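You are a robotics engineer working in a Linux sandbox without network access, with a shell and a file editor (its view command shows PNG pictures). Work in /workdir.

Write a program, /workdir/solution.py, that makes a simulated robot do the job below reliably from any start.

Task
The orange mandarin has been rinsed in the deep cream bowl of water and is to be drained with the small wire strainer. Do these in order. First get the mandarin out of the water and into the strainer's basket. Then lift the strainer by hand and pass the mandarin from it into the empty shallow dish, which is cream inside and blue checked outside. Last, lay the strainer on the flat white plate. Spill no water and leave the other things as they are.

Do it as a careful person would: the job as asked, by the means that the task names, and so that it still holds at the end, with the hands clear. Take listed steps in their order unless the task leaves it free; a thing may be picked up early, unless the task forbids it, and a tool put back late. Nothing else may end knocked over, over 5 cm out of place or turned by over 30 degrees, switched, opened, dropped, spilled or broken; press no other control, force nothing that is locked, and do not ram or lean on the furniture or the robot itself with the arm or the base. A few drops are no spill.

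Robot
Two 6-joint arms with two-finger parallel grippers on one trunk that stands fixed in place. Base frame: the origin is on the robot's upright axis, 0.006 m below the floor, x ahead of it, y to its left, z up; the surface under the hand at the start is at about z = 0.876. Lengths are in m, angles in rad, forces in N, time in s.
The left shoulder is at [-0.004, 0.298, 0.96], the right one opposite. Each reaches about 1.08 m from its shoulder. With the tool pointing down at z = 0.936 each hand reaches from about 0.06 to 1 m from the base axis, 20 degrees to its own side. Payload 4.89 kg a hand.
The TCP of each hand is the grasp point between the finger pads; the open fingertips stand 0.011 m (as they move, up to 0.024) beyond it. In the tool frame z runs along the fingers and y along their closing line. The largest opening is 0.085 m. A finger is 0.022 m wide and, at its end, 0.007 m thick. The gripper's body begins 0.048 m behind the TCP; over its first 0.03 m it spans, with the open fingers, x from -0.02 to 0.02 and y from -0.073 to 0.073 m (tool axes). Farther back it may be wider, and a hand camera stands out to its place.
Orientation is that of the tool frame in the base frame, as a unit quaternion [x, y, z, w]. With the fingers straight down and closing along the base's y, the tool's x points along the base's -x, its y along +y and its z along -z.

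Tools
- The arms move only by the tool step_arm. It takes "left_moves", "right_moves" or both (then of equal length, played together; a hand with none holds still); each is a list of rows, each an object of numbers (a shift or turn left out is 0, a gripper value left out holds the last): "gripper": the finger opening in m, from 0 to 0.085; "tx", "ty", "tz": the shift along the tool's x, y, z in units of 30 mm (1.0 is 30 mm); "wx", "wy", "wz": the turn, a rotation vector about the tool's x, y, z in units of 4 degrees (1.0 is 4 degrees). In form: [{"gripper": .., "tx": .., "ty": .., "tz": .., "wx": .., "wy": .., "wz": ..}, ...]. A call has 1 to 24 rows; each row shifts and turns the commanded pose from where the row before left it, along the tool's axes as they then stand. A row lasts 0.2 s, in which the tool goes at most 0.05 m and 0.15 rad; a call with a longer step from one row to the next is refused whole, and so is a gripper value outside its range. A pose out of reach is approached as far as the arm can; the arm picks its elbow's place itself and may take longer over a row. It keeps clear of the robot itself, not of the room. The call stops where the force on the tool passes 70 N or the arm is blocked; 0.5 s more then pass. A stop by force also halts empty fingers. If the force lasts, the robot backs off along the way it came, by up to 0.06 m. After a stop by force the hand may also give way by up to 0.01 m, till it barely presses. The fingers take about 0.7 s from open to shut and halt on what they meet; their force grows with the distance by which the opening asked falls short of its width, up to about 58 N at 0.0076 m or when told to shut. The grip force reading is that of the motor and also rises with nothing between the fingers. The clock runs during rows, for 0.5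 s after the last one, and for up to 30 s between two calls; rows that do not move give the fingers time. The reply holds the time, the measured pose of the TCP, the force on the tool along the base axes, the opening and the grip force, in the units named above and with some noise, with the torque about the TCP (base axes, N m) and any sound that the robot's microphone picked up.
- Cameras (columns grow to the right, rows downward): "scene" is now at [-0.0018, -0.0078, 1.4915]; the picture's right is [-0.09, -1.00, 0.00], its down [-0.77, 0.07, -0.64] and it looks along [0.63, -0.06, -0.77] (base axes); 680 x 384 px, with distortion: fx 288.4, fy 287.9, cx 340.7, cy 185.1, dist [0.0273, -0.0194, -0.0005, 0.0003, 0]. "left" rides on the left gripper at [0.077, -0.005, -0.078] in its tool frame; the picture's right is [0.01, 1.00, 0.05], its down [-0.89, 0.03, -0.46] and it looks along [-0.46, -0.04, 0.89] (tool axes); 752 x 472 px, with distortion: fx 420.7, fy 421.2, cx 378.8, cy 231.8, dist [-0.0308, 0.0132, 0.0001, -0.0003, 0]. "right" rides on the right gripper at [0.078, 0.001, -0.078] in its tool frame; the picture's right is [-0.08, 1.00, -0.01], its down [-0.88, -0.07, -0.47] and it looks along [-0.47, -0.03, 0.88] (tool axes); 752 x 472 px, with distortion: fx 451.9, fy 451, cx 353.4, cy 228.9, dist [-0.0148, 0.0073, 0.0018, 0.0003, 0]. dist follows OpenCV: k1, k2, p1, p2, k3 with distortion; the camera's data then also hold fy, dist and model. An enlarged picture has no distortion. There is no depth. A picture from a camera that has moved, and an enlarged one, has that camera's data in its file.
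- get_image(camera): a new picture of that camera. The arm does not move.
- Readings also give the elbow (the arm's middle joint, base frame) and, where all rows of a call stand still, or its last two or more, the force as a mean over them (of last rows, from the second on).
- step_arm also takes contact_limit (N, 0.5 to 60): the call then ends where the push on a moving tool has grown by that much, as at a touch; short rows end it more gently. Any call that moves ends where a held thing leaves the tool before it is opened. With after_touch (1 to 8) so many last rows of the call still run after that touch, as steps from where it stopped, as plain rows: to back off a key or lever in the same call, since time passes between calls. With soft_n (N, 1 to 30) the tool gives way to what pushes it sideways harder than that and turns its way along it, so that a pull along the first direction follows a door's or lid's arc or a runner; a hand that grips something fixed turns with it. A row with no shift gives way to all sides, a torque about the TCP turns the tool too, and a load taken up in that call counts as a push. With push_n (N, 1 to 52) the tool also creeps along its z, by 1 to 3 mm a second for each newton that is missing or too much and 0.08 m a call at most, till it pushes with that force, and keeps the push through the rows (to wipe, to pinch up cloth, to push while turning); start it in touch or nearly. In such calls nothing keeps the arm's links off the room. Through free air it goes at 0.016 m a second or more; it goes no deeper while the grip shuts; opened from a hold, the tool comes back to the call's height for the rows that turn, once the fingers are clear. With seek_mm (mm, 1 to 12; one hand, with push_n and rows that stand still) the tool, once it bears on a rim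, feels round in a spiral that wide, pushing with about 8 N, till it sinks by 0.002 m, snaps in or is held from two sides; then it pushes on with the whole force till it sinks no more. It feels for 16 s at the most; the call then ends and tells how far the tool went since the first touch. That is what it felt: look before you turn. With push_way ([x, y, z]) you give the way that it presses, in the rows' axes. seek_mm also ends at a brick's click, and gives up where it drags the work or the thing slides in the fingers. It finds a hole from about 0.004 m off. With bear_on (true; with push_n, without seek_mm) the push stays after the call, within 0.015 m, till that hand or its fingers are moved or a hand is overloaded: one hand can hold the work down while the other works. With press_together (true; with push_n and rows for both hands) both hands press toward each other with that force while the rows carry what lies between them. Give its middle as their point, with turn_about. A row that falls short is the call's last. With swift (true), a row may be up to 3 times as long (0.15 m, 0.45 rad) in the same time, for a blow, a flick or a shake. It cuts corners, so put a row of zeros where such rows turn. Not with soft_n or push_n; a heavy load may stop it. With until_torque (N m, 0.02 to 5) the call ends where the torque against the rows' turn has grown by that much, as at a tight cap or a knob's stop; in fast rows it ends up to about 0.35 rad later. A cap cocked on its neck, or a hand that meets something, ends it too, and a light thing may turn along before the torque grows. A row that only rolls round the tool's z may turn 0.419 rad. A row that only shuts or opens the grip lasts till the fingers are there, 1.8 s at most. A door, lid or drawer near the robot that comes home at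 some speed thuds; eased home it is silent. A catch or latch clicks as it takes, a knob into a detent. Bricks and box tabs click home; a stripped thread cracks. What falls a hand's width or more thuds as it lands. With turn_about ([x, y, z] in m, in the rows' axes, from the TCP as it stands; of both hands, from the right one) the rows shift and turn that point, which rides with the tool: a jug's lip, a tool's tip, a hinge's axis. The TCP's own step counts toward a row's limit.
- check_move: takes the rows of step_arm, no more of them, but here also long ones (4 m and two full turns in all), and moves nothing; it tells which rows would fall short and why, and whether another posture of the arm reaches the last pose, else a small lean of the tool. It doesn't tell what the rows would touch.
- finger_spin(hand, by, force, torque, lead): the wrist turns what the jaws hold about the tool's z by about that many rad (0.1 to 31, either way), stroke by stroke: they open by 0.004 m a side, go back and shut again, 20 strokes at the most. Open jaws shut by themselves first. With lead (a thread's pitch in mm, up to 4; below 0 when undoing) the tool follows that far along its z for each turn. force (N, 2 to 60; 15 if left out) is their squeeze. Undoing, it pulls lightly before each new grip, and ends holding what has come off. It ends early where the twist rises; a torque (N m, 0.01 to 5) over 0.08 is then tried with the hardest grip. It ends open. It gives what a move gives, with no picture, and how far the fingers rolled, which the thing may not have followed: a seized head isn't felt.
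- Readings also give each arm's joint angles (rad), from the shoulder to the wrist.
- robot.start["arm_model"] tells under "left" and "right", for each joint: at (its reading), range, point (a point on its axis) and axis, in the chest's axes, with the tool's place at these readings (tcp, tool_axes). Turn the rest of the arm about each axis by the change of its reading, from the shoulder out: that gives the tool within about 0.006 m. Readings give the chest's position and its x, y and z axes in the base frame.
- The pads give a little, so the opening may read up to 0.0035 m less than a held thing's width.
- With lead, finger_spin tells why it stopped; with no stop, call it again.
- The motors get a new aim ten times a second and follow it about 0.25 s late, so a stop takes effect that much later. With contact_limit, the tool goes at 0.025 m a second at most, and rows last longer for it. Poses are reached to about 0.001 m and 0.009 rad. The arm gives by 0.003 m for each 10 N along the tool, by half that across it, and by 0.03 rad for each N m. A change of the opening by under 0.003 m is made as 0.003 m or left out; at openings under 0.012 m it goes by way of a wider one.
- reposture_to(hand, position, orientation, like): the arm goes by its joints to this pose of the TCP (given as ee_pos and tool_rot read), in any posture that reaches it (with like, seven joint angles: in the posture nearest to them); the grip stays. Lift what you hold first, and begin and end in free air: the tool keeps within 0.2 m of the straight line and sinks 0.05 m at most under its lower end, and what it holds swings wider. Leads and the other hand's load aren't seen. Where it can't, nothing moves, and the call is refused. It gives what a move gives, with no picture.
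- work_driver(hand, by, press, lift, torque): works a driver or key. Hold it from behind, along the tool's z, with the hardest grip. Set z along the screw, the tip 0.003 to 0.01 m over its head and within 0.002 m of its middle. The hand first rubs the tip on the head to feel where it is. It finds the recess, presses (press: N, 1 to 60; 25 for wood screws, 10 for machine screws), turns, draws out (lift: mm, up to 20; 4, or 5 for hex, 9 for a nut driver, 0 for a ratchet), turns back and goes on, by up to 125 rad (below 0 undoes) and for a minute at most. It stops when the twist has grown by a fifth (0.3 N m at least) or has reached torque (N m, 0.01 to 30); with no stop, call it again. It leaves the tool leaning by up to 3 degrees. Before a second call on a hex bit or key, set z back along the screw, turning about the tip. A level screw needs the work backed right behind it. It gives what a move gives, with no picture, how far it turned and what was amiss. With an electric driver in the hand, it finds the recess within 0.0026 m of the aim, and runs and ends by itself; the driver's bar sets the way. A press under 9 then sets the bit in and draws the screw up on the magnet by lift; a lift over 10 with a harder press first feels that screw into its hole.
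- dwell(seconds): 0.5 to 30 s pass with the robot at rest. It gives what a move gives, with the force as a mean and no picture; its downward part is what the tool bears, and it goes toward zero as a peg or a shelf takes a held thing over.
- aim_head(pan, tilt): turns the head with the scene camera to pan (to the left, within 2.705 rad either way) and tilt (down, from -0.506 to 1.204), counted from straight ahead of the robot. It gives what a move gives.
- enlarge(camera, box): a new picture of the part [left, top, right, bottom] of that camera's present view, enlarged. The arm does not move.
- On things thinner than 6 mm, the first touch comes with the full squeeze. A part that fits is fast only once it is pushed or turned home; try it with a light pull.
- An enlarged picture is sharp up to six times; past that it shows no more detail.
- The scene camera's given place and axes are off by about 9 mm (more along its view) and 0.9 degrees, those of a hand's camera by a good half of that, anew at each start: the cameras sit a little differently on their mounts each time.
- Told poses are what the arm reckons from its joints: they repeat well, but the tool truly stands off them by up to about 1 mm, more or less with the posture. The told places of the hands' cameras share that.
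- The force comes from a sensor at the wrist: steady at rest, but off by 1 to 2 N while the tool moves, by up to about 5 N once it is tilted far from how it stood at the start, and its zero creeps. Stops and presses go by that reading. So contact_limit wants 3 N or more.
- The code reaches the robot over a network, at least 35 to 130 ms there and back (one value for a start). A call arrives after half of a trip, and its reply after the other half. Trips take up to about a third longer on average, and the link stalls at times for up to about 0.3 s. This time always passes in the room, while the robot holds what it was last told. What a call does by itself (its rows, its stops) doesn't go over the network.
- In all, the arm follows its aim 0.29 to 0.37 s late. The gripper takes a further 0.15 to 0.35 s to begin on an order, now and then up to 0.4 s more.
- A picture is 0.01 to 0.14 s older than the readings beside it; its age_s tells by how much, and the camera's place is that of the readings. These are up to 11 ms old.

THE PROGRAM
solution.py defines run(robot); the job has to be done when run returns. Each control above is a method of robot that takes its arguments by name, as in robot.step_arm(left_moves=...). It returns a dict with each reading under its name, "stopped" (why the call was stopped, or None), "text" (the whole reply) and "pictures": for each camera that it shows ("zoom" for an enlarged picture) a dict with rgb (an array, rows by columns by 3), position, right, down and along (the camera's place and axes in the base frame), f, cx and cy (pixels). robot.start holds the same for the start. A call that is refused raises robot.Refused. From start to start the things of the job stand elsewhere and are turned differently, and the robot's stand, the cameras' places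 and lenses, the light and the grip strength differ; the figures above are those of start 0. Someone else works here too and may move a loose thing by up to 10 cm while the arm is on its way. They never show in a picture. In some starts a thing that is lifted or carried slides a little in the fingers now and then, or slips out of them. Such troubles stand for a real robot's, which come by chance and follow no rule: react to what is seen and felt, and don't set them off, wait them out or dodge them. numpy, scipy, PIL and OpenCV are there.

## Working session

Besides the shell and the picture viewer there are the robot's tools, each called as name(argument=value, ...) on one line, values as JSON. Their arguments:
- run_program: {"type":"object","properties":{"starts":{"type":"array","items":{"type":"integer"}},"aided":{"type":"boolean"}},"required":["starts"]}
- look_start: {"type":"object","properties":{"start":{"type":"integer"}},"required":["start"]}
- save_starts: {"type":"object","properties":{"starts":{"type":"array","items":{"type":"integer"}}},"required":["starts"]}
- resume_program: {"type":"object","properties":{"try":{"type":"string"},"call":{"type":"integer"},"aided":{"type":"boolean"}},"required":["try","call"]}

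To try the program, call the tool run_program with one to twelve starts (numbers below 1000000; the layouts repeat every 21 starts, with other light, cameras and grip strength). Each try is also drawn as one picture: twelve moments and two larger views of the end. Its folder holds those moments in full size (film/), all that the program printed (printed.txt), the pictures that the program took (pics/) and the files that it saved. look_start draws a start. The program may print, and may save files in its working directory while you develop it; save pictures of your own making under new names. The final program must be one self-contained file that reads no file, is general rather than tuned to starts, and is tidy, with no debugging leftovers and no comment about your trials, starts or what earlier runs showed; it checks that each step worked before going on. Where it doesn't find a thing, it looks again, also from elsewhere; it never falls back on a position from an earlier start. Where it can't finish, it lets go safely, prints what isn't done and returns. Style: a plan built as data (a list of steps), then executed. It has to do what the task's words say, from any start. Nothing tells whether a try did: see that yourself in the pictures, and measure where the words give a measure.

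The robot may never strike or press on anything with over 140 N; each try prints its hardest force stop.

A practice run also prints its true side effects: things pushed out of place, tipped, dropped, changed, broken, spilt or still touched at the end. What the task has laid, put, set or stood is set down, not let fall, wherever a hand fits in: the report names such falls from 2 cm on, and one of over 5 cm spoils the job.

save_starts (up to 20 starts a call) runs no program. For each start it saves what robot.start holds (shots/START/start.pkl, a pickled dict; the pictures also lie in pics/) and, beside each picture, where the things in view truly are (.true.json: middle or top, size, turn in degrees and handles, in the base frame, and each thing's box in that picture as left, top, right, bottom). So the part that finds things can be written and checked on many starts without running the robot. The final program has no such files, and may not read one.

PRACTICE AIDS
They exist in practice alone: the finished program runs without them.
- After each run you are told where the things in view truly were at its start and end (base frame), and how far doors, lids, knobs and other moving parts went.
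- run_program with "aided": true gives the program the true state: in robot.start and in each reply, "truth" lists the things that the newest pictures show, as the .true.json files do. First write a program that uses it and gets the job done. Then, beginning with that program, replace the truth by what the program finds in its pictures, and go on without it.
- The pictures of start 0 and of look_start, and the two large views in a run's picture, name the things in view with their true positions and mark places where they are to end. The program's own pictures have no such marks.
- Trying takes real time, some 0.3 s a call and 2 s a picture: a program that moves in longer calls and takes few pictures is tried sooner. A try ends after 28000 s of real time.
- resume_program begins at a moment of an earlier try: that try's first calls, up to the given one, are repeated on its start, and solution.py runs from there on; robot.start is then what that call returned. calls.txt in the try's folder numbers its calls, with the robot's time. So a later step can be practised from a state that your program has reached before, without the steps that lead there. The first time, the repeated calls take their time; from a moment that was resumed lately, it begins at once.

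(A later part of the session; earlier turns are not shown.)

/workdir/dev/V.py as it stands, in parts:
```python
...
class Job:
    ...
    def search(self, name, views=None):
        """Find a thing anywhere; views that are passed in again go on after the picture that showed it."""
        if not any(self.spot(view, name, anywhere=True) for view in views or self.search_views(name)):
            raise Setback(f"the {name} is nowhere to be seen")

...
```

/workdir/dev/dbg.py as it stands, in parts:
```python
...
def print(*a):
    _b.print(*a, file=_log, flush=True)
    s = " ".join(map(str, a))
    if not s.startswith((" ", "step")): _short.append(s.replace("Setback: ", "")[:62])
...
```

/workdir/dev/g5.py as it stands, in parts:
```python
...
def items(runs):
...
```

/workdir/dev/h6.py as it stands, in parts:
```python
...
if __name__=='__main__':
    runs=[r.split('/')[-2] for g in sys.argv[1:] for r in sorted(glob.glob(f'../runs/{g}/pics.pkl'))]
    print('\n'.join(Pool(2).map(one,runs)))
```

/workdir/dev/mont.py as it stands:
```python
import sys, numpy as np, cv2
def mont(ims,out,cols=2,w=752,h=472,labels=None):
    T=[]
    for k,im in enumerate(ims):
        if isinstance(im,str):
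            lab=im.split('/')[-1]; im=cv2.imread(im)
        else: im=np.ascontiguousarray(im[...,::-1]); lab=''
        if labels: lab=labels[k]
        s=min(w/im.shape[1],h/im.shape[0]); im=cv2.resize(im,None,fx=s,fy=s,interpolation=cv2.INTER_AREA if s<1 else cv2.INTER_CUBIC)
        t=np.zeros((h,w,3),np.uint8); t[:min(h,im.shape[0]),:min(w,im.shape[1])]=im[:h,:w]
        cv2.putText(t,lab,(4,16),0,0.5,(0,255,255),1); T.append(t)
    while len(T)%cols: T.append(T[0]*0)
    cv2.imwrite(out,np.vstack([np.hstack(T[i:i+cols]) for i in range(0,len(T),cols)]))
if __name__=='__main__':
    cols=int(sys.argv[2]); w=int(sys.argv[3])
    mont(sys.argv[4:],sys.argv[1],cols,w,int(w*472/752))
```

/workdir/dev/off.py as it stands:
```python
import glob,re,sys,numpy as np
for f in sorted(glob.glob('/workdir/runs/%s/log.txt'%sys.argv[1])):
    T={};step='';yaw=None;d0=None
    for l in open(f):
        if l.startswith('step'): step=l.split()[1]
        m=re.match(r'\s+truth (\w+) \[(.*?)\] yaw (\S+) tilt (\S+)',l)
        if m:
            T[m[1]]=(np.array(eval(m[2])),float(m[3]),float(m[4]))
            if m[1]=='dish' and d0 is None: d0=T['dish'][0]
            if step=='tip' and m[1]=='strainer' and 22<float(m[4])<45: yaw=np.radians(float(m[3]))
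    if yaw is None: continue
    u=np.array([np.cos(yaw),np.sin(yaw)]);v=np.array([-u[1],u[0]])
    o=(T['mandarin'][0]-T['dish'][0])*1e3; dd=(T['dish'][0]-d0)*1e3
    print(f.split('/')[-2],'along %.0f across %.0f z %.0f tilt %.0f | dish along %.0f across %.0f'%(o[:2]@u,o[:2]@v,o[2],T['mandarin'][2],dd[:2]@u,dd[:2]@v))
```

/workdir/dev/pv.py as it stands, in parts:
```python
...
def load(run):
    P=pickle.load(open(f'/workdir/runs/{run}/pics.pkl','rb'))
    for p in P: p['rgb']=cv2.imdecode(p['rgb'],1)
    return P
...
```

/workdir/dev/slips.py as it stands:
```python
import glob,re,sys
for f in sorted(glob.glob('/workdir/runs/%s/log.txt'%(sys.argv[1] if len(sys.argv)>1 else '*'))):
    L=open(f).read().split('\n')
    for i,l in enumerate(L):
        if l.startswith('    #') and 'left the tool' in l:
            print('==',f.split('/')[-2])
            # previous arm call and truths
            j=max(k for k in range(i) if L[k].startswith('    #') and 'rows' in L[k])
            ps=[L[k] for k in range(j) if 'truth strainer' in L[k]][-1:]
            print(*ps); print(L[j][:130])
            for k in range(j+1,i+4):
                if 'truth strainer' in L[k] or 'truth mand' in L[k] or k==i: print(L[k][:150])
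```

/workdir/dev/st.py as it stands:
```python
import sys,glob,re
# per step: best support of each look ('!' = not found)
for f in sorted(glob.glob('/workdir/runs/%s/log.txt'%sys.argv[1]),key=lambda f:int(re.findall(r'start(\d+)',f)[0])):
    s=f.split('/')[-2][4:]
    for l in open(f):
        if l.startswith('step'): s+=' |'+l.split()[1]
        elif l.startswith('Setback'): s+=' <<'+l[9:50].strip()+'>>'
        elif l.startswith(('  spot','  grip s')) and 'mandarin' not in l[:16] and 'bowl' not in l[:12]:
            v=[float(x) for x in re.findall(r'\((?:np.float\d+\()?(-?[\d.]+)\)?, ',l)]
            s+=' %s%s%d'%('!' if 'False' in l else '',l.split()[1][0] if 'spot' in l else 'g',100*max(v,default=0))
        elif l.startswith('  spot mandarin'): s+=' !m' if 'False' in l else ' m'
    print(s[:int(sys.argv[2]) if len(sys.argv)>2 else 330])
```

```bash
cd /workdir/dev; python3 st.py '034*' 150; python3 off.py '034*'; python3 slips.py '034*'; grep -n "carry\|MOVED\|Setback" ../runs/034*/log.txt | sed 's/..\/runs\///' | cut -c1-220
```

```text
start1026 |get |find m |feel |find m d100 p100 s98 |take s95 m m |set s88 s85 s79 s81 m |lift s100 s93 s99 g0 |tip g0 d96 g0 d92 g0 g0 d80 g74 g70 d94
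start1036 |get |find m |feel |find m d98 p100 s91 |take s92 m m |set s88 s96 s89 s91 m |lift s100 s100 g0 |tip <<stopped in row 6 (right hand): the he
start1037 |get |find m |feel |find m d100 p100 s98 |take s88 m m |set s94 s98 s82 s76 m |lift s82 s98 <<the strainer is out of reach>> s93 s92 m |lift
start1038 |get |find m |feel |find m d100 p100 s89 |take s94 m m |set s90 s78 s91 s91 m |lift s94 s98 s100 g0 |tip g0 d88 g0 g0 d67 g76 g75 d100 m |ta
start1039 |get |find m |feel |find m d98 p100 s97 |take s94 m m |set s85 s93 s84 s89 m |lift s88 s98 s100 g0 |tip g0 d86 g0 g0 !d33 g59 g63 d100 m |ta
start1040 |get |find m |feel |find m d100 p100 s95 |take s90 m m |set s92 s88 s87 s89 m |lift s88 s97 g0 |tip g0 d96 g0 g0 d75 g78 g76 d95 m |take g74
034_start1026 along 10 across 1 z 12 tilt 177 | dish along -0 across -2
034_start1036 along 15 across -10 z 12 tilt 177 | dish along -5 across -0
034_start1037 along 12 across -3 z 12 tilt 177 | dish along -0 across 2
034_start1038 along 22 across 6 z 12 tilt 177 | dish along -2 across 2
034_start1039 along 11 across -4 z 12 tilt 177 | dish along 0 across 0
034_start1040 along 8 across -3 z 12 tilt 177 | dish along -4 across 1
== 034_start1036
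      truth strainer [0.55, -0.169, 0.924] yaw 120.0 tilt 3
    #62 t105 right rows 6 [0.5652, -0.1961, 0.933] w 0.018 43.8 F [-1.0, -0.5, -0.1] q6 0.948 
      truth mandarin [0.538, -0.138, 0.921] yaw -45.0 tilt 38
      truth strainer [0.571, -0.17, 0.906] yaw 140.0 tilt 15
    #64 t107 right rows 24 [0.5593, -0.1641, 0.9644] w 0.0 33.2 F [-0.9, -1.6, 3.5] q6 0.801 stopped in row 6 (right hand): the held thing left the to
      truth mandarin [0.537, -0.149, 0.921] yaw -44.0 tilt 30
      truth strainer [0.571, -0.177, 0.899] yaw 140.0 tilt 2
== 034_start1036
      truth strainer [0.521, -0.141, 0.923] yaw -120.0 tilt 3
    #113 t208 left rows 6 [0.5364, -0.1137, 0.9319] w 0.018 43.7 F [-0.3, -0.2, -0.8] q6 1.592 
      truth strainer [0.578, -0.063, 0.898] yaw -115.0 tilt 1
    #115 t210 left rows 24 [0.6097, -0.0128, 0.9678] w 0.0 25.4 F [-0.3, -1.0, -0.3] q6 1.606 stopped in row 9 (left hand): the held thing left the to
      truth strainer [0.576, -0.062, 0.898] yaw -115.0 tilt 3
034_start1026/log.txt:72:  carry mandarin low 9 9 9 9 7 7 7 7 7 7 7 [(18, 'cereal bowl'), (44, 'checked dish'), (132, 'enamel mug')]
034_start1026/log.txt:120:  carry strainer low 5 5 5 5 5 5 5 5 8 8 8 [(22, 'checked dish'), (26, 'enamel mug'), (38, 'enamel mug')]
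034_start1026/log.txt:131:  carry strainer low 6 8 8 8 8 8 8 8 8 8 8 [(20, 'enamel mug'), (27, 'checked dish'), (74, 'enamel mug')]
034_start1026/log.txt:165:  carry strainer low 9 9 9 9 9 9 9 9 9 9 9 [(51, 'enamel mug'), (62, 'checked dish'), (68, 'enamel mug')]
034_start1026/log.txt:178:  carry strainer low 9 9 9 8 8 8 7 7 7 6 6 [(66, 'checked dish'), (67, 'enamel mug'), (132, 'enamel mug')]
034_start1026/log.txt:212:  carry strainer low 5 5 9 11 11 17 17 17 15 10 10 [(31, 'checked dish'), (38, 'enamel mug'), (62, 'enamel mug')]
034_start1036/log.txt:72:  carry mandarin low 9 9 9 9 8 8 8 8 8 8 8 8 8 8 8 8 8 8 8 8 8 [(19, 'cereal bowl'), (44, 'enamel mug'), (58, 'checked dish')]
034_start1036/log.txt:117:  carry strainer low 5 5 5 5 5 5 5 5 5 5 6 [(1, 'milk pan'), (20, 'checked dish'), (99, 'enamel mug')]
034_start1036/log.txt:121:Setback: stopped in row 6 (right hand): the held thing left the tool; the commanded pose is now the measured one
034_start1036/log.txt:126:Setback: the strainer is no longer in the hand
034_start1036/log.txt:139:MOVED milk pan [3.0 0.0 0.0]
034_start1036/log.txt:152:  carry strainer low 5 5 5 5 5 5 5 5 5 5 6 [(0, 'milk pan'), (21, 'checked dish'), (110, 'cereal bowl')]
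034_start1036/log.txt:190:  carry strainer low 9 9 9 9 9 9 9 9 9 9 9 [(62, 'checked dish'), (81, 'enamel mug'), (125, 'cereal bowl')]
034_start1036/log.txt:203:  carry strainer low 9 9 9 8 8 8 7 7 7 6 6 [(80, 'checked dish'), (81, 'enamel mug'), (81, 'milk pan')]
034_start1036/log.txt:238:  carry strainer low 5 5 6 11 12 15 17 16 10 10 10 [(32, 'enamel mug'), (39, 'enamel mug'), (72, 'milk pan')]
034_start1036/log.txt:241:Setback: stopped in row 9 (left hand): the held thing left the tool; the commanded pose is now the measured one
034_start1036/log.txt:245:Setback: the strainer is no longer in the hand
034_start1036/log.txt:271:  carry strainer low 5 11 12 12 14 16 17 12 10 10 10 [(31, 'enamel mug'), (40, 'enamel mug'), (77, 'side plate')]
034_start1036/log.txt:280:  carry strainer low 10 [(76, 'salt shaker'), (77, 'side plate'), (128, 'dish brush')]
034_start1037/log.txt:71:  carry mandarin low 9 9 11 10 10 10 10 8 8 8 8 [(17, 'enamel mug'), (19, 'cereal bowl'), (25, 'enamel mug')]
034_start1037/log.txt:108:Setback: the strainer is out of reach
034_start1037/log.txt:139:  carry strainer low 5 5 5 5 5 5 5 5 5 5 6 [(23, 'checked dish'), (44, 'milk pan'), (55, 'cereal bowl')]
034_start1037/log.txt:177:  carry strainer low 9 9 9 9 9 9 9 9 9 9 9 [(49, 'enamel mug'), (51, 'enamel mug'), (63, 'checked dish')]
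034_start1037/log.txt:190:  carry strainer low 9 9 9 8 8 8 7 7 7 6 6 [(42, 'enamel mug'), (49, 'enamel mug'), (74, 'checked dish')]
034_start1037/log.txt:224:  carry strainer low 5 5 5 7 11 12 17 16 10 10 10 [(20, 'enamel mug'), (30, 'checked dish'), (36, 'enamel mug')]
034_start1037/log.txt:233:  carry strainer low 10 [(53, 'salt shaker'), (58, 'washing-up liquid bottle'), (78, 'side plate')]
034_start1038/log.txt:73:  carry mandarin low 9 9 9 9 9 7 7 7 7 7 7 [(18, 'cereal bowl'), (54, 'checked dish'), (62, 'enamel mug')]
034_start1038/log.txt:122:  carry strainer low 5 5 5 5 5 5 5 5 5 6 6 [(20, 'checked dish'), (32, 'enamel mug'), (49, 'cereal bowl')]
034_start1038/log.txt:157:  carry strainer low 9 9 9 9 9 9 9 9 9 9 9 [(55, 'enamel mug'), (61, 'checked dish'), (76, 'cereal bowl')]
034_start1038/log.txt:170:  carry strainer low 9 9 9 8 8 8 7 7 7 6 6 [(50, 'enamel mug'), (67, 'checked dish'), (118, 'enamel mug')]
034_start1038/log.txt:204:  carry strainer low 5 5 5 8 11 16 17 16 10 10 10 [(42, 'enamel mug'), (43, 'enamel mug'), (45, 'cereal bowl')]
034_start1039/log.txt:72:  carry mandarin low 9 9 9 9 9 8 8 8 8 8 8 [(18, 'cereal bowl'), (59, 'checked dish'), (75, 'enamel mug')]
034_start1039/log.txt:121:  carry strainer low 5 5 5 5 5 5 5 5 5 5 6 [(20, 'checked dish'), (39, 'cereal bowl'), (55, 'milk pan')]
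034_start1039/log.txt:158:  carry strainer low 9 9 9 9 9 9 9 9 9 9 9 [(61, 'checked dish'), (66, 'cereal bowl'), (138, 'enamel mug')]
034_start1039/log.txt:171:  carry strainer low 9 9 9 8 8 8 7 7 7 6 6 [(65, 'enamel mug'), (85, 'checked dish'), (122, 'cereal bowl')]
034_start1039/log.txt:205:  carry strainer low 5 5 5 5 11 11 16 17 17 12 10 [(49, 'enamel mug'), (57, 'cereal bowl'), (58, 'enamel mug')]
034_start1040/log.txt:73:  carry mandarin low 9 9 9 9 8 8 8 8 8 8 8 [(12, 'enamel mug'), (18, 'cereal bowl'), (41, 'enamel mug')]
034_start1040/log.txt:117:  carry strainer low 5 5 5 5 5 5 5 5 6 6 6 [(25, 'checked dish'), (48, 'cereal bowl'), (108, 'enamel mug')]
034_start1040/log.txt:152:  carry strainer low 9 9 9 9 9 9 9 9 9 9 9 [(40, 'enamel mug'), (43, 'enamel mug'), (62, 'cereal bowl')]
034_start1040/log.txt:168:  carry strainer low 9 15 16 16 16 16 16 10 10 10 10 [(40, 'enamel mug'), (43, 'enamel mug'), (65, 'cereal bowl')]
```

```bash
cd /workdir/dev; sed -n 95,160p ../runs/034_start1036/log.txt | cut -c1-200; echo; sed -n 92,140p ../runs/034_start1037/log.txt | cut -c1-200; ls ../runs/034_start1036
```

```text
    #54 pic 24 right
  spot strainer True [551.5 -167.4 898.5] err [1.5 1.6 -0.5] ypr [118.9 -11.0 -3.9] [(0.89, 1.0), (0.86, 1.0)]
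  spot strainer True [551.2 -167.0 898.5] err [1.2 2.0 -0.5] ypr [118.6 -9.9 -2.8] [(0.91, 0.99), (0.86, 1.0)]
  spot mandarin True [529.5 -129.8 921.0] err [0.5 0.2 1.0] in strainer [(0.91, 0.99), (0.86, 1.0)]
step: lift the strainer
    #55 t92 right rows 1 [0.5393, -0.155, 1.1226] w 0.04 0.0 F [0.1, 0.1, -0.4] q6 0.302 
  choose the strainer right 0.25 of 20
    #56 t96 right rows 13 [0.5813, -0.2221, 0.9605] w 0.04 0.1 F [-1.0, -0.2, 1.4] q6 0.925 
    #57 pic 25 right
  spot strainer True [550.2 -167.7 897.9] err [0.2 1.3 -1.1] ypr [119.3 -10.5 -6.2] [(0.98, 1.0), (1.0, 1.0)]
    #58 t100 right rows 13 [0.565, -0.1968, 0.9082] w 0.04 0.1 F [-0.8, -0.6, 1.6] q6 0.951 
    #59 pic 26 right
  spot strainer True [549.9 -167.2 896.3] err [-0.1 1.8 -2.7] ypr [119.6 -13.6 -5.9] [(1.0, 1.0), (1.0, 1.0)]
    #60 t102 right rows 6 [0.5651, -0.1963, 0.908] w 0.018 16.7 F [-0.9, -0.2, 1.3] q6 0.946 
    #61 t103 right rows 1 [0.5651, -0.1963, 0.908] w 0.018 44.1 F [-1.0, -0.4, 1.3] q6 0.946 
      truth mandarin [0.529, -0.13, 0.945] yaw -67.0 tilt 21
      truth strainer [0.55, -0.169, 0.924] yaw 120.0 tilt 3
    #62 t105 right rows 6 [0.5652, -0.1961, 0.933] w 0.018 43.8 F [-1.0, -0.5, -0.1] q6 0.948 
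    #63 pic 27 right
  grip strainer [68.2 0.0 38.3] [17.8 0.0 -0.0] err [-1.1 1.4 -2.8] None
step: tip the mandarin into the dish
  choose the dish right 0.54 of 16
  carry strainer low 5 5 5 5 5 5 5 5 5 5 6 [(1, 'milk pan'), (20, 'checked dish'), (99, 'enamel mug')]
      truth mandarin [0.538, -0.138, 0.921] yaw -45.0 tilt 38
      truth strainer [0.571, -0.17, 0.906] yaw 140.0 tilt 15
    #64 t107 right rows 24 [0.5593, -0.1641, 0.9644] w 0.0 33.2 F [-0.9, -1.6, 3.5] q6 0.801 stopped in row 6 (right hand): the held thing left the tool; the commanded pose is now the
Setback: stopped in row 6 (right hand): the held thing left the tool; the commanded pose is now the measured one
      truth mandarin [0.537, -0.149, 0.921] yaw -44.0 tilt 30
      truth strainer [0.571, -0.177, 0.899] yaw 140.0 tilt 2
    #65 t109 right rows 8 [0.559, -0.1646, 1.0265] w 0.0 33.0 F [-1.4, -0.6, 0.5] q6 0.799 
    #66 pic 28 right
Setback: the strainer is no longer in the hand
  choose the viewpoint right 0.18 of 56
    #67 t112 right rows 8 [0.5336, -0.125, 1.2407] w 0.0 33.3 F [0.1, 0.0, -0.8] q6 0.829 
    #68 pic 29 right
  spot strainer True [569.9 -176.0 901.0] err [-0.1 1.0 2.0] ypr [140.2 -12.5 0.5] [(0.26, 1.0), (0.2, 1.0), (0.82, 1.02), (0.05, 1.0), (0.0, 1.0), (0.71, 1.01)]
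  spot strainer True [569.3 -175.6 902.4] err [-0.7 1.4 3.4] ypr [140.3 -13.3 0.9] [(0.82, 1.02), (0.71, 1.01)]
  spot mandarin True [537.0 -148.7 927.5] err [1.0 1.3 6.5] in strainer [(0.82, 1.02), (0.71, 1.01)]
step: lift the strainer
    #69 t114 right rows 1 [0.5334, -0.1252, 1.241] w 0.04 0.0 F [0.3, 0.4, -0.4] q6 0.831 
  choose the strainer right 0.34 of 20
    #70 t117 right rows 11 [0.6201, -0.2177, 0.9602] w 0.04 0.1 F [-1.8, -1.3, 1.0] q6 0.572 
    #71 pic 30 right
  spot strainer True [569.7 -177.1 902.6] err [-0.3 -0.1 3.6] ypr [140.9 -10.7 6.7] [(0.93, 1.0), (0.96, 0.99)]
MOVED milk pan [3.0 0.0 0.0]
    #72 t120 right rows 12 [0.5948, -0.197, 0.913] w 0.04 0.4 F [-1.6, -1.0, 1.5] q6 0.621 
    #73 pic 31 right
  spot strainer True [569.4 -176.2 899.8] err [-0.6 0.8 0.8] ypr [140.6 -13.2 1.3] [(1.0, 1.0), (1.0, 1.0)]
    #74 t123 right rows 6 [0.5948, -0.197, 0.913] w 0.018 16.4 F [-1.3, -1.3, 1.1] q6 0.621 
    #75 t124 right rows 1 [0.5948, -0.197, 0.913] w 0.018 44.0 F [-1.4, -1.3, 1.0] q6 0.621 
      truth mandarin [0.536, -0.15, 0.945] yaw -45.0 tilt 28
      truth strainer [0.57, -0.177, 0.923] yaw 140.0 tilt 3
    #76 t126 right rows 6 [0.5949, -0.1971, 0.9374] w 0.018 43.8 F [-1.7, -1.0, -0.9] q6 0.621 
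    #77 pic 32 right
  grip strainer [67.3 0.0 40.1] [18.3 0.0 -0.0] err [-0.6 0.7 1.1] None
step: tip the mandarin into the dish
  choose the dish right 0.49 of 16
  carry strainer low 5 5 5 5 5 5 5 5 5 5 6 [(0, 'milk pan'), (21, 'checked dish'), (110, 'cereal bowl')]
      truth mandarin [0.376, -0.038, 0.972] yaw 64.0 tilt 41
      truth strainer [0.391, 0.007, 0.963] yaw -110.0 tilt 17
    #78 t132 right rows 24 [0.4001, 0.0332, 0.985] w 0.018 44.0 F [-0.7, -0.5, -2.4] q6 -0.461 
      truth mandarin [0.373, -0.031, 0.974] yaw 68.0 tilt 42
      truth strainer [0.385, 0.015, 0.965] yaw -106.0 tilt 17
    #79 t133 right rows 2 [0.3922, 0.0419, 0.9873] w 0.018 43.5 F [-0.3, -0.8, -2.7] q6 -0.506 
    #80 pic 33 right
  grip strainer [62.2 0.0 45.3] [23.8 0.0 -0.0] err [0.4 2.2 -0.2] None

    #51 t80 right rows 8 [0.5511, -0.1887, 1.1213] w 0.0764 0.0 F [-0.2, 0.2, -0.5] q6 -0.763 
    #52 pic 24 right
  spot strainer True [544.3 -198.7 911.1] err [-0.7 1.3 14.1] ypr [75.4 0.3 -2.3] [(0.73, 1.0), (0.73, 1.01), (0.76, 1.0), (0.35, 1.0), (0.1, 1.0), (0.82, 1.02)]
  spot strainer True [543.1 -202.5 913.0] err [-1.9 -2.5 16.0] ypr [75.3 5.8 -6.0] [(0.65, 1.0), (0.66, 1.0), (0.66, 1.01), (0.34, 1.0), (0.16, 1.0), (0.76, 1.0)]
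  spot mandarin True [553.5 -157.9 922.6] err [0.5 1.1 0.6] in strainer [(0.65, 1.0), (0.66, 1.0), (0.66, 1.01), (0.34, 1.0), (0.16, 1.0), (0.76, 1.0)]
step: lift the strainer
  choose the viewpoint left 0.98 of 33
    #53 t85 right rows 15 [0.3594, -0.6195, 1.2013] w 0.0764 0.1 F [0.3, 0.2, -0.2] q6 -0.965 
    #54 t90 left rows 19 [0.4987, -0.1584, 1.1255] w 0.0181 0.1 F [0.5, 0.5, -0.9] q6 0.866 
    #55 pic 25 left
  spot strainer True [540.6 -199.3 906.4] err [-4.4 0.7 9.4] ypr [70.8 -2.1 -0.3] [(0.3, 1.0), (0.82, 1.0)]
    #56 t91 left rows 1 [0.4989, -0.1581, 1.1256] w 0.04 0.1 F [0.2, 0.8, -0.9] q6 0.866 
  choose the strainer left 2.04 of 7
    #57 t96 left rows 20 [0.5275, -0.2387, 0.979] w 0.04 0.1 F [-0.8, 0.3, 0.6] q6 -1.052 
    #58 pic 26 left
  spot strainer True [545.2 -199.2 898.0] err [0.2 0.8 1.0] ypr [76.3 -12.0 1.5] [(0.15, 1.0), (0.18, 1.0), (0.96, 1.0), (0.0, 1.0), (0.03, 1.0), (0.98, 1.0)]
Setback: the strainer is out of reach
    #59 t98 left rows 6 [0.5274, -0.2383, 1.0132] w 0.04 0.1 F [-1.0, 0.4, -0.5] q6 -1.052 
  choose the viewpoint left 0.48 of 67
    #60 t100 left rows 6 [0.5128, -0.1437, 1.1098] w 0.04 0.1 F [-0.8, 0.5, -0.2] q6 -1.246 
    #61 pic 27 left
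  spot strainer True [544.6 -200.8 896.8] err [-0.4 -0.8 -0.2] ypr [76.1 -12.2 2.5] [(0.93, 1.0), (0.72, 1.0)]
  spot strainer True [544.6 -201.0 896.2] err [-0.4 -1.0 -0.8] ypr [76.1 -12.0 2.2] [(0.92, 1.0), (0.89, 1.0)]
  spot mandarin True [554.1 -158.3 920.3] err [1.1 0.7 -1.7] in strainer [(0.92, 1.0), (0.89, 1.0)]
step: lift the strainer
  choose the viewpoint right 0.48 of 34
    #62 t106 left rows 19 [0.3811, 0.4801, 1.2021] w 0.04 0.1 F [-0.9, -0.4, 0.5] q6 -0.613 
    #63 t109 right rows 15 [0.5553, -0.1984, 1.1261] w 0.0764 0.0 F [0.2, -0.3, 0.2] q6 0.269 
    #64 pic 28 right
  spot strainer True [546.6 -199.6 896.0] err [1.6 0.4 -1.0] ypr [76.2 -12.2 0.5] [(0.87, 1.0), (0.85, 1.0)]
    #65 t111 right rows 1 [0.5552, -0.1987, 1.1262] w 0.0405 0.0 F [0.2, -0.3, 0.2] q6 0.269 
  choose the strainer right 0.16 of 20
    #66 t115 right rows 18 [0.5303, -0.2622, 0.9552] w 0.0405 0.1 F [0.6, -0.1, 1.6] q6 1.566 
    #67 pic 29 right
  spot strainer True [545.1 -198.9 896.5] err [0.1 1.1 -0.5] ypr [76.2 -12.2 1.3] [(0.89, 1.0), (0.9, 1.0)]
    #68 t118 right rows 12 [0.5384, -0.2306, 0.9066] w 0.0405 0.0 F [0.8, -0.1, 1.2] q6 1.669 
    #69 pic 30 right
  spot strainer True [545.1 -198.6 894.8] err [0.1 1.4 -2.2] ypr [76.6 -14.4 3.7] [(1.0, 1.0), (1.0, 1.0)]
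    #70 t121 right rows 6 [0.5384, -0.2306, 0.9068] w 0.0181 16.2 F [0.6, -0.4, 1.3] q6 1.667 
    #71 t122 right rows 1 [0.5383, -0.2306, 0.9068] w 0.0181 47.3 F [0.7, -0.1, 1.4] q6 1.667 
      truth mandarin [0.554, -0.159, 0.947] yaw -62.0 tilt 19
      truth strainer [0.545, -0.2, 0.922] yaw 76.0 tilt 3
    #72 t124 right rows 6 [0.5378, -0.2304, 0.932] w 0.0181 46.9 F [0.8, -0.4, -0.4] q6 1.669 
    #73 pic 31 right
  grip strainer [66.8 0.0 40.2] [18.9 0.0 -0.0] err [0.9 1.3 -2.2] None
step: tip the mandarin into the dish
  choose the dish right 0.38 of 15
  carry strainer low 5 5 5 5 5 5 5 5 5 5 6 [(23, 'checked dish'), (44, 'milk pan'), (55, 'cereal bowl')]
      truth mandarin [0.422, -0.045, 0.975] yaw 47.0 tilt 12
calls.txt
film
film.png
log.txt
maps.pkl
pics
pics.pkl
printed.txt
solution.py
```

```bash
cd /workdir/dev; python3 pv.py 034_start1036 29 30 31 32 >/dev/null; cp /tmp/m.png /tmp/a.png; python3 pv.py 034_start1037 24 25 26 27; cat mp.py; cat pv.py
```

```text
import sys,pickle,cv2,numpy as np
from mont import mont
ims=[];lab=[]
for a in sys.argv[1:]:
    run,ids=a.split(':'); M=pickle.load(open(f'/workdir/runs/{run}/maps.pkl','rb'))
    for i in map(int,ids.split(',')):
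        m=M[i];h=m['h']; im=np.zeros(h.shape+(3,),np.uint8); im[:]=(255-h.clip(0)*1800)[...,None]; im[h<0]=(120,160,255)
        im=cv2.resize(im[::-1,::-1],None,fx=3,fy=3,interpolation=0); H,W=im.shape[:2]
        px=lambda p:(int(W-(p[1]+.66)*600),int(H-(p[0]-.24)*600))
        for t in m['O']: cv2.circle(im,px(t['centre']),int(min(t['size'][:2])*300),(255,0,0),1)
        for P,l in zip(m['P'],m['low']):
            for p in P[P[:,2]<P[:,2].min()+.06]: cv2.circle(im,px(p),1,(0,160,0) if l<.075 else (255,140,0),-1)
        ims.append(im);lab.append(run+' %d'%i)
mont(ims,'/tmp/m.png',2,752,450,lab)
import sys,pickle,cv2,numpy as np
from mont import mont
def load(run):
    P=pickle.load(open(f'/workdir/runs/{run}/pics.pkl','rb'))
    for p in P: p['rgb']=cv2.imdecode(p['rgb'],1)
    return P
if __name__=='__main__':
    P=load(sys.argv[1]); ids=[int(a) for a in sys.argv[2:]]
    mont([P[i]['rgb'] for i in ids],'/tmp/m.png',2 if len(ids)<=4 else 3,752 if len(ids)<=4 else 560,472 if len(ids)<=4 else 352,[str(i) for i in ids])
```

View /workdir/runs/034_start1036/film.png

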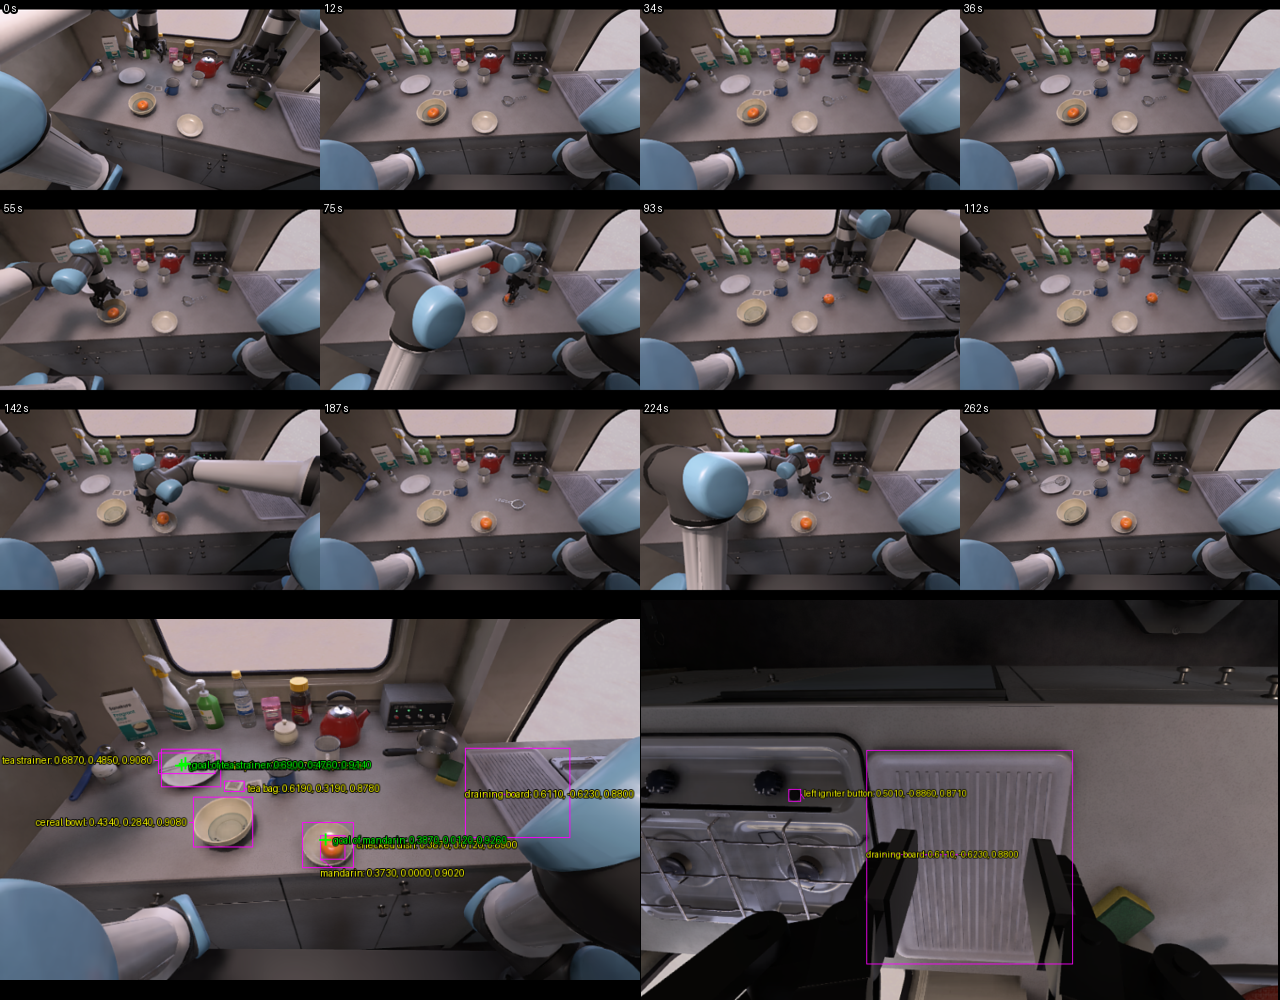

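View /tmp/m.png

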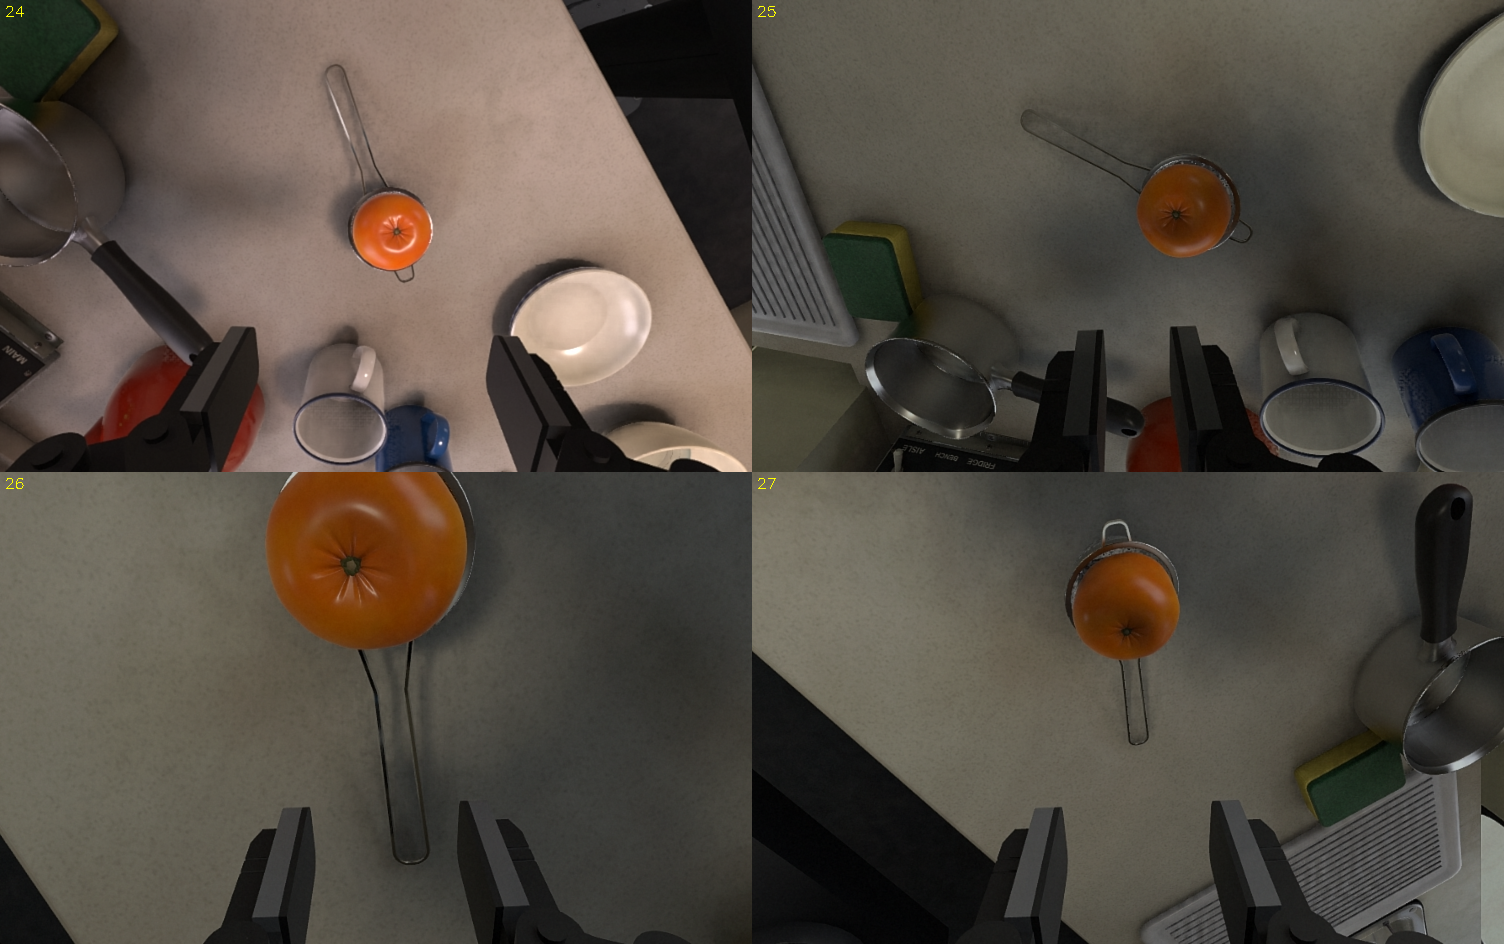

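```bash
cd /workdir; python3 - <<'E'
import json,glob,collections,numpy as np
D=collections.defaultdict(list)
for f in glob.glob('shots/*/pics/*scene*.true.json'):
    T=json.load(open(f))
    T=T if isinstance(T,list) else T.get('things',T)
    for t in T:
        if t.get('size') and t.get('centre'): D[t['name']].append(t['centre']+t['size'])
for n,v in D.items():
    v=np.array(v); print(n.ljust(28),len(v),'x %.2f %.2f y %.2f %.2f'%(v[:,0].min(),v[:,0].max(),v[:,1].min(),v[:,1].max()),np.round(v[:,3:].mean(0),3))
E
cd dev; python3 mp.py 034_start1036:1,2,5,6
```

```text
mandarin                     21 x 0.42 0.58 y 0.09 0.28 [0.062 0.062 0.046]
tea strainer                 21 x 0.38 0.58 y -0.36 -0.11 [0.184 0.065 0.047]
checked dish                 21 x 0.39 0.56 y -0.11 0.08 [0.132 0.129 0.031]
side plate                   21 x 0.67 0.89 y 0.19 0.51 [0.19  0.187 0.02 ]
cereal bowl                  21 x 0.42 0.58 y 0.09 0.28 [0.15  0.148 0.068]
milk pan                     14 x 0.68 0.85 y -0.45 -0.27 [0.278 0.14  0.095]
enamel mug                   38 x 0.60 0.79 y -0.22 0.17 [0.118 0.086 0.08 ]
sugar bowl lid               10 x 0.79 0.89 y 0.02 0.17 [0.077 0.077 0.035]
kettle lid                   5 x 0.82 0.92 y -0.29 -0.09 [0.08 0.08 0.03]
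sugar bowl                   8 x 0.79 0.87 y 0.06 0.17 [0.088 0.088 0.064]
lid                          7 x 0.94 1.01 y 0.18 0.36 [0.053 0.053 0.015]
salt shaker                  4 x 0.72 0.81 y 0.60 0.65 [0.042 0.042 0.091]
stove kettle                 4 x 0.83 0.91 y -0.30 -0.10 [0.19  0.163 0.183]
still water bottle           3 x 0.94 0.97 y 0.33 0.36 [0.064 0.064 0.213]
kitchen timer                1 x 0.71 0.71 y 0.66 0.66 [0.062 0.062 0.034]
```

View /tmp/m.png

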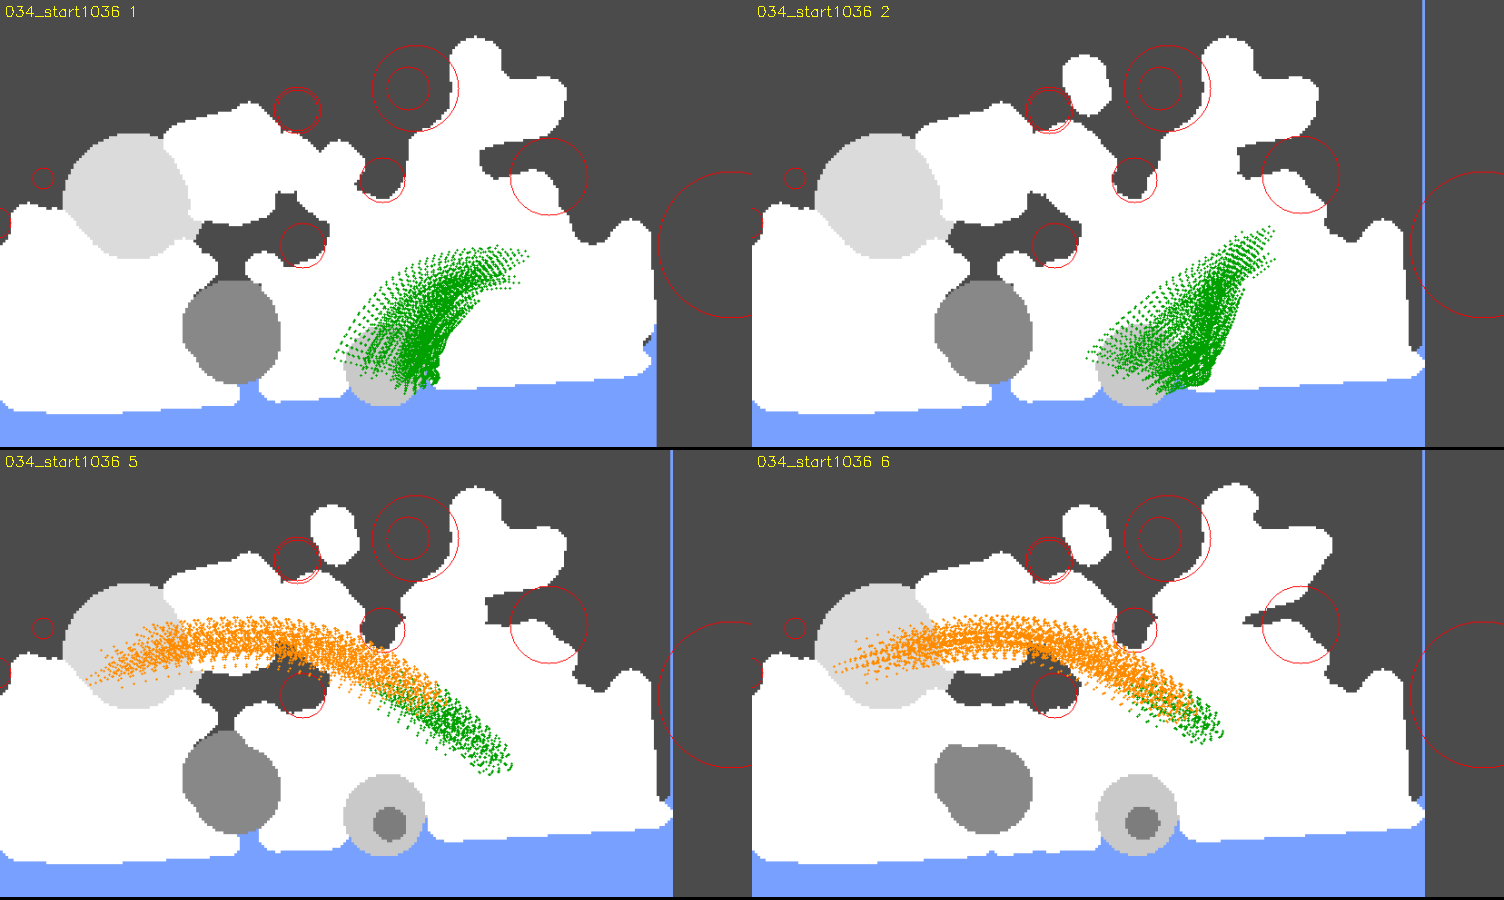

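```bash
cd /workdir/runs; python3 - <<'E'
import glob,re
for f in sorted(glob.glob('*/log.txt')):
    L=open(f).read().split('\n'); step=''
    for i,l in enumerate(L):
        if l.startswith('step'): step=l[6:20]
        if 'held thing left' in l and l.startswith('    #'):
            tr=[x for x in L[max(0,i-2):i+14] if 'truth strainer' in x]
            m=re.search(r'rows (\d+) \[(.*?)\].*row (\d+)',l)
            print(f[:-8],step,m.groups() if m else l[:50],'->',tr[-1][21:] if tr else None,'|',[x for x in L if x.startswith(('Done','Not done'))][:1] and [x for x in L if x.startswith(('Done','Not done'))][0][:8])
E
```

```text
010_start4 take the manda ('1', '0.4937, 0.2296, 0.9103', '1') -> None | Done.
010_start7 take the manda ('1', '0.4347, 0.2858, 0.9155', '1') -> None | Done.
029_start1003 tip the mandar ('24', '0.5845, -0.2306, 0.9959', '5') -> [0.571, -0.212, 0.888] yaw 127.0 tilt 2 | Done.
029_start1003 tip the mandar ('24', '0.5763, -0.1136, 1.0313', '18') -> [0.588, -0.186, 0.887] yaw 76.0 tilt 2 | Done.
029_start1005 tip the mandar ('24', '0.503, -0.187, 1.0142', '6') -> [0.516, -0.161, 0.896] yaw 99.0 tilt 3 | Done.
030_start1013 tip the mandar ('24', '0.4813, -0.2481, 0.9973', '5') -> [0.478, -0.245, 0.899] yaw 149.0 tilt 3 | Done.
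030_start1013 take the strai ('14', '0.5339, -0.2552, 1.0491', '11') -> [0.534, -0.225, 0.899] yaw -130.0 tilt 2 | Done.
030_start1018 tip the mandar ('24', '0.5662, -0.1693, 1.0468', '8') -> [0.35, -0.741, 0.032] yaw -45.0 tilt 3 | Not done
031_start1003 tip the mandar ('24', '0.6054, -0.0707, 1.0054', '18') -> [0.657, -0.105, 0.887] yaw 164.0 tilt 3 | Done.
032_start1003 lay the strain ('24', '0.5573, -0.2287, 0.9524', '7') -> [0.53, -0.28, 0.887] yaw -92.0 tilt 3 | Done.
032_start1021 lift the strai ('6', '0.4883, -0.1205, 0.9308', '6') -> [0.503, -0.108, 0.891] yaw 35.0 tilt 3 | Done.
034_start1036 tip the mandar ('24', '0.5593, -0.1641, 0.9644', '6') -> [0.571, -0.177, 0.899] yaw 140.0 tilt 2 | Done.
034_start1036 lay the strain ('24', '0.6097, -0.0128, 0.9678', '9') -> [0.576, -0.062, 0.898] yaw -115.0 tilt 3 | Done.
```

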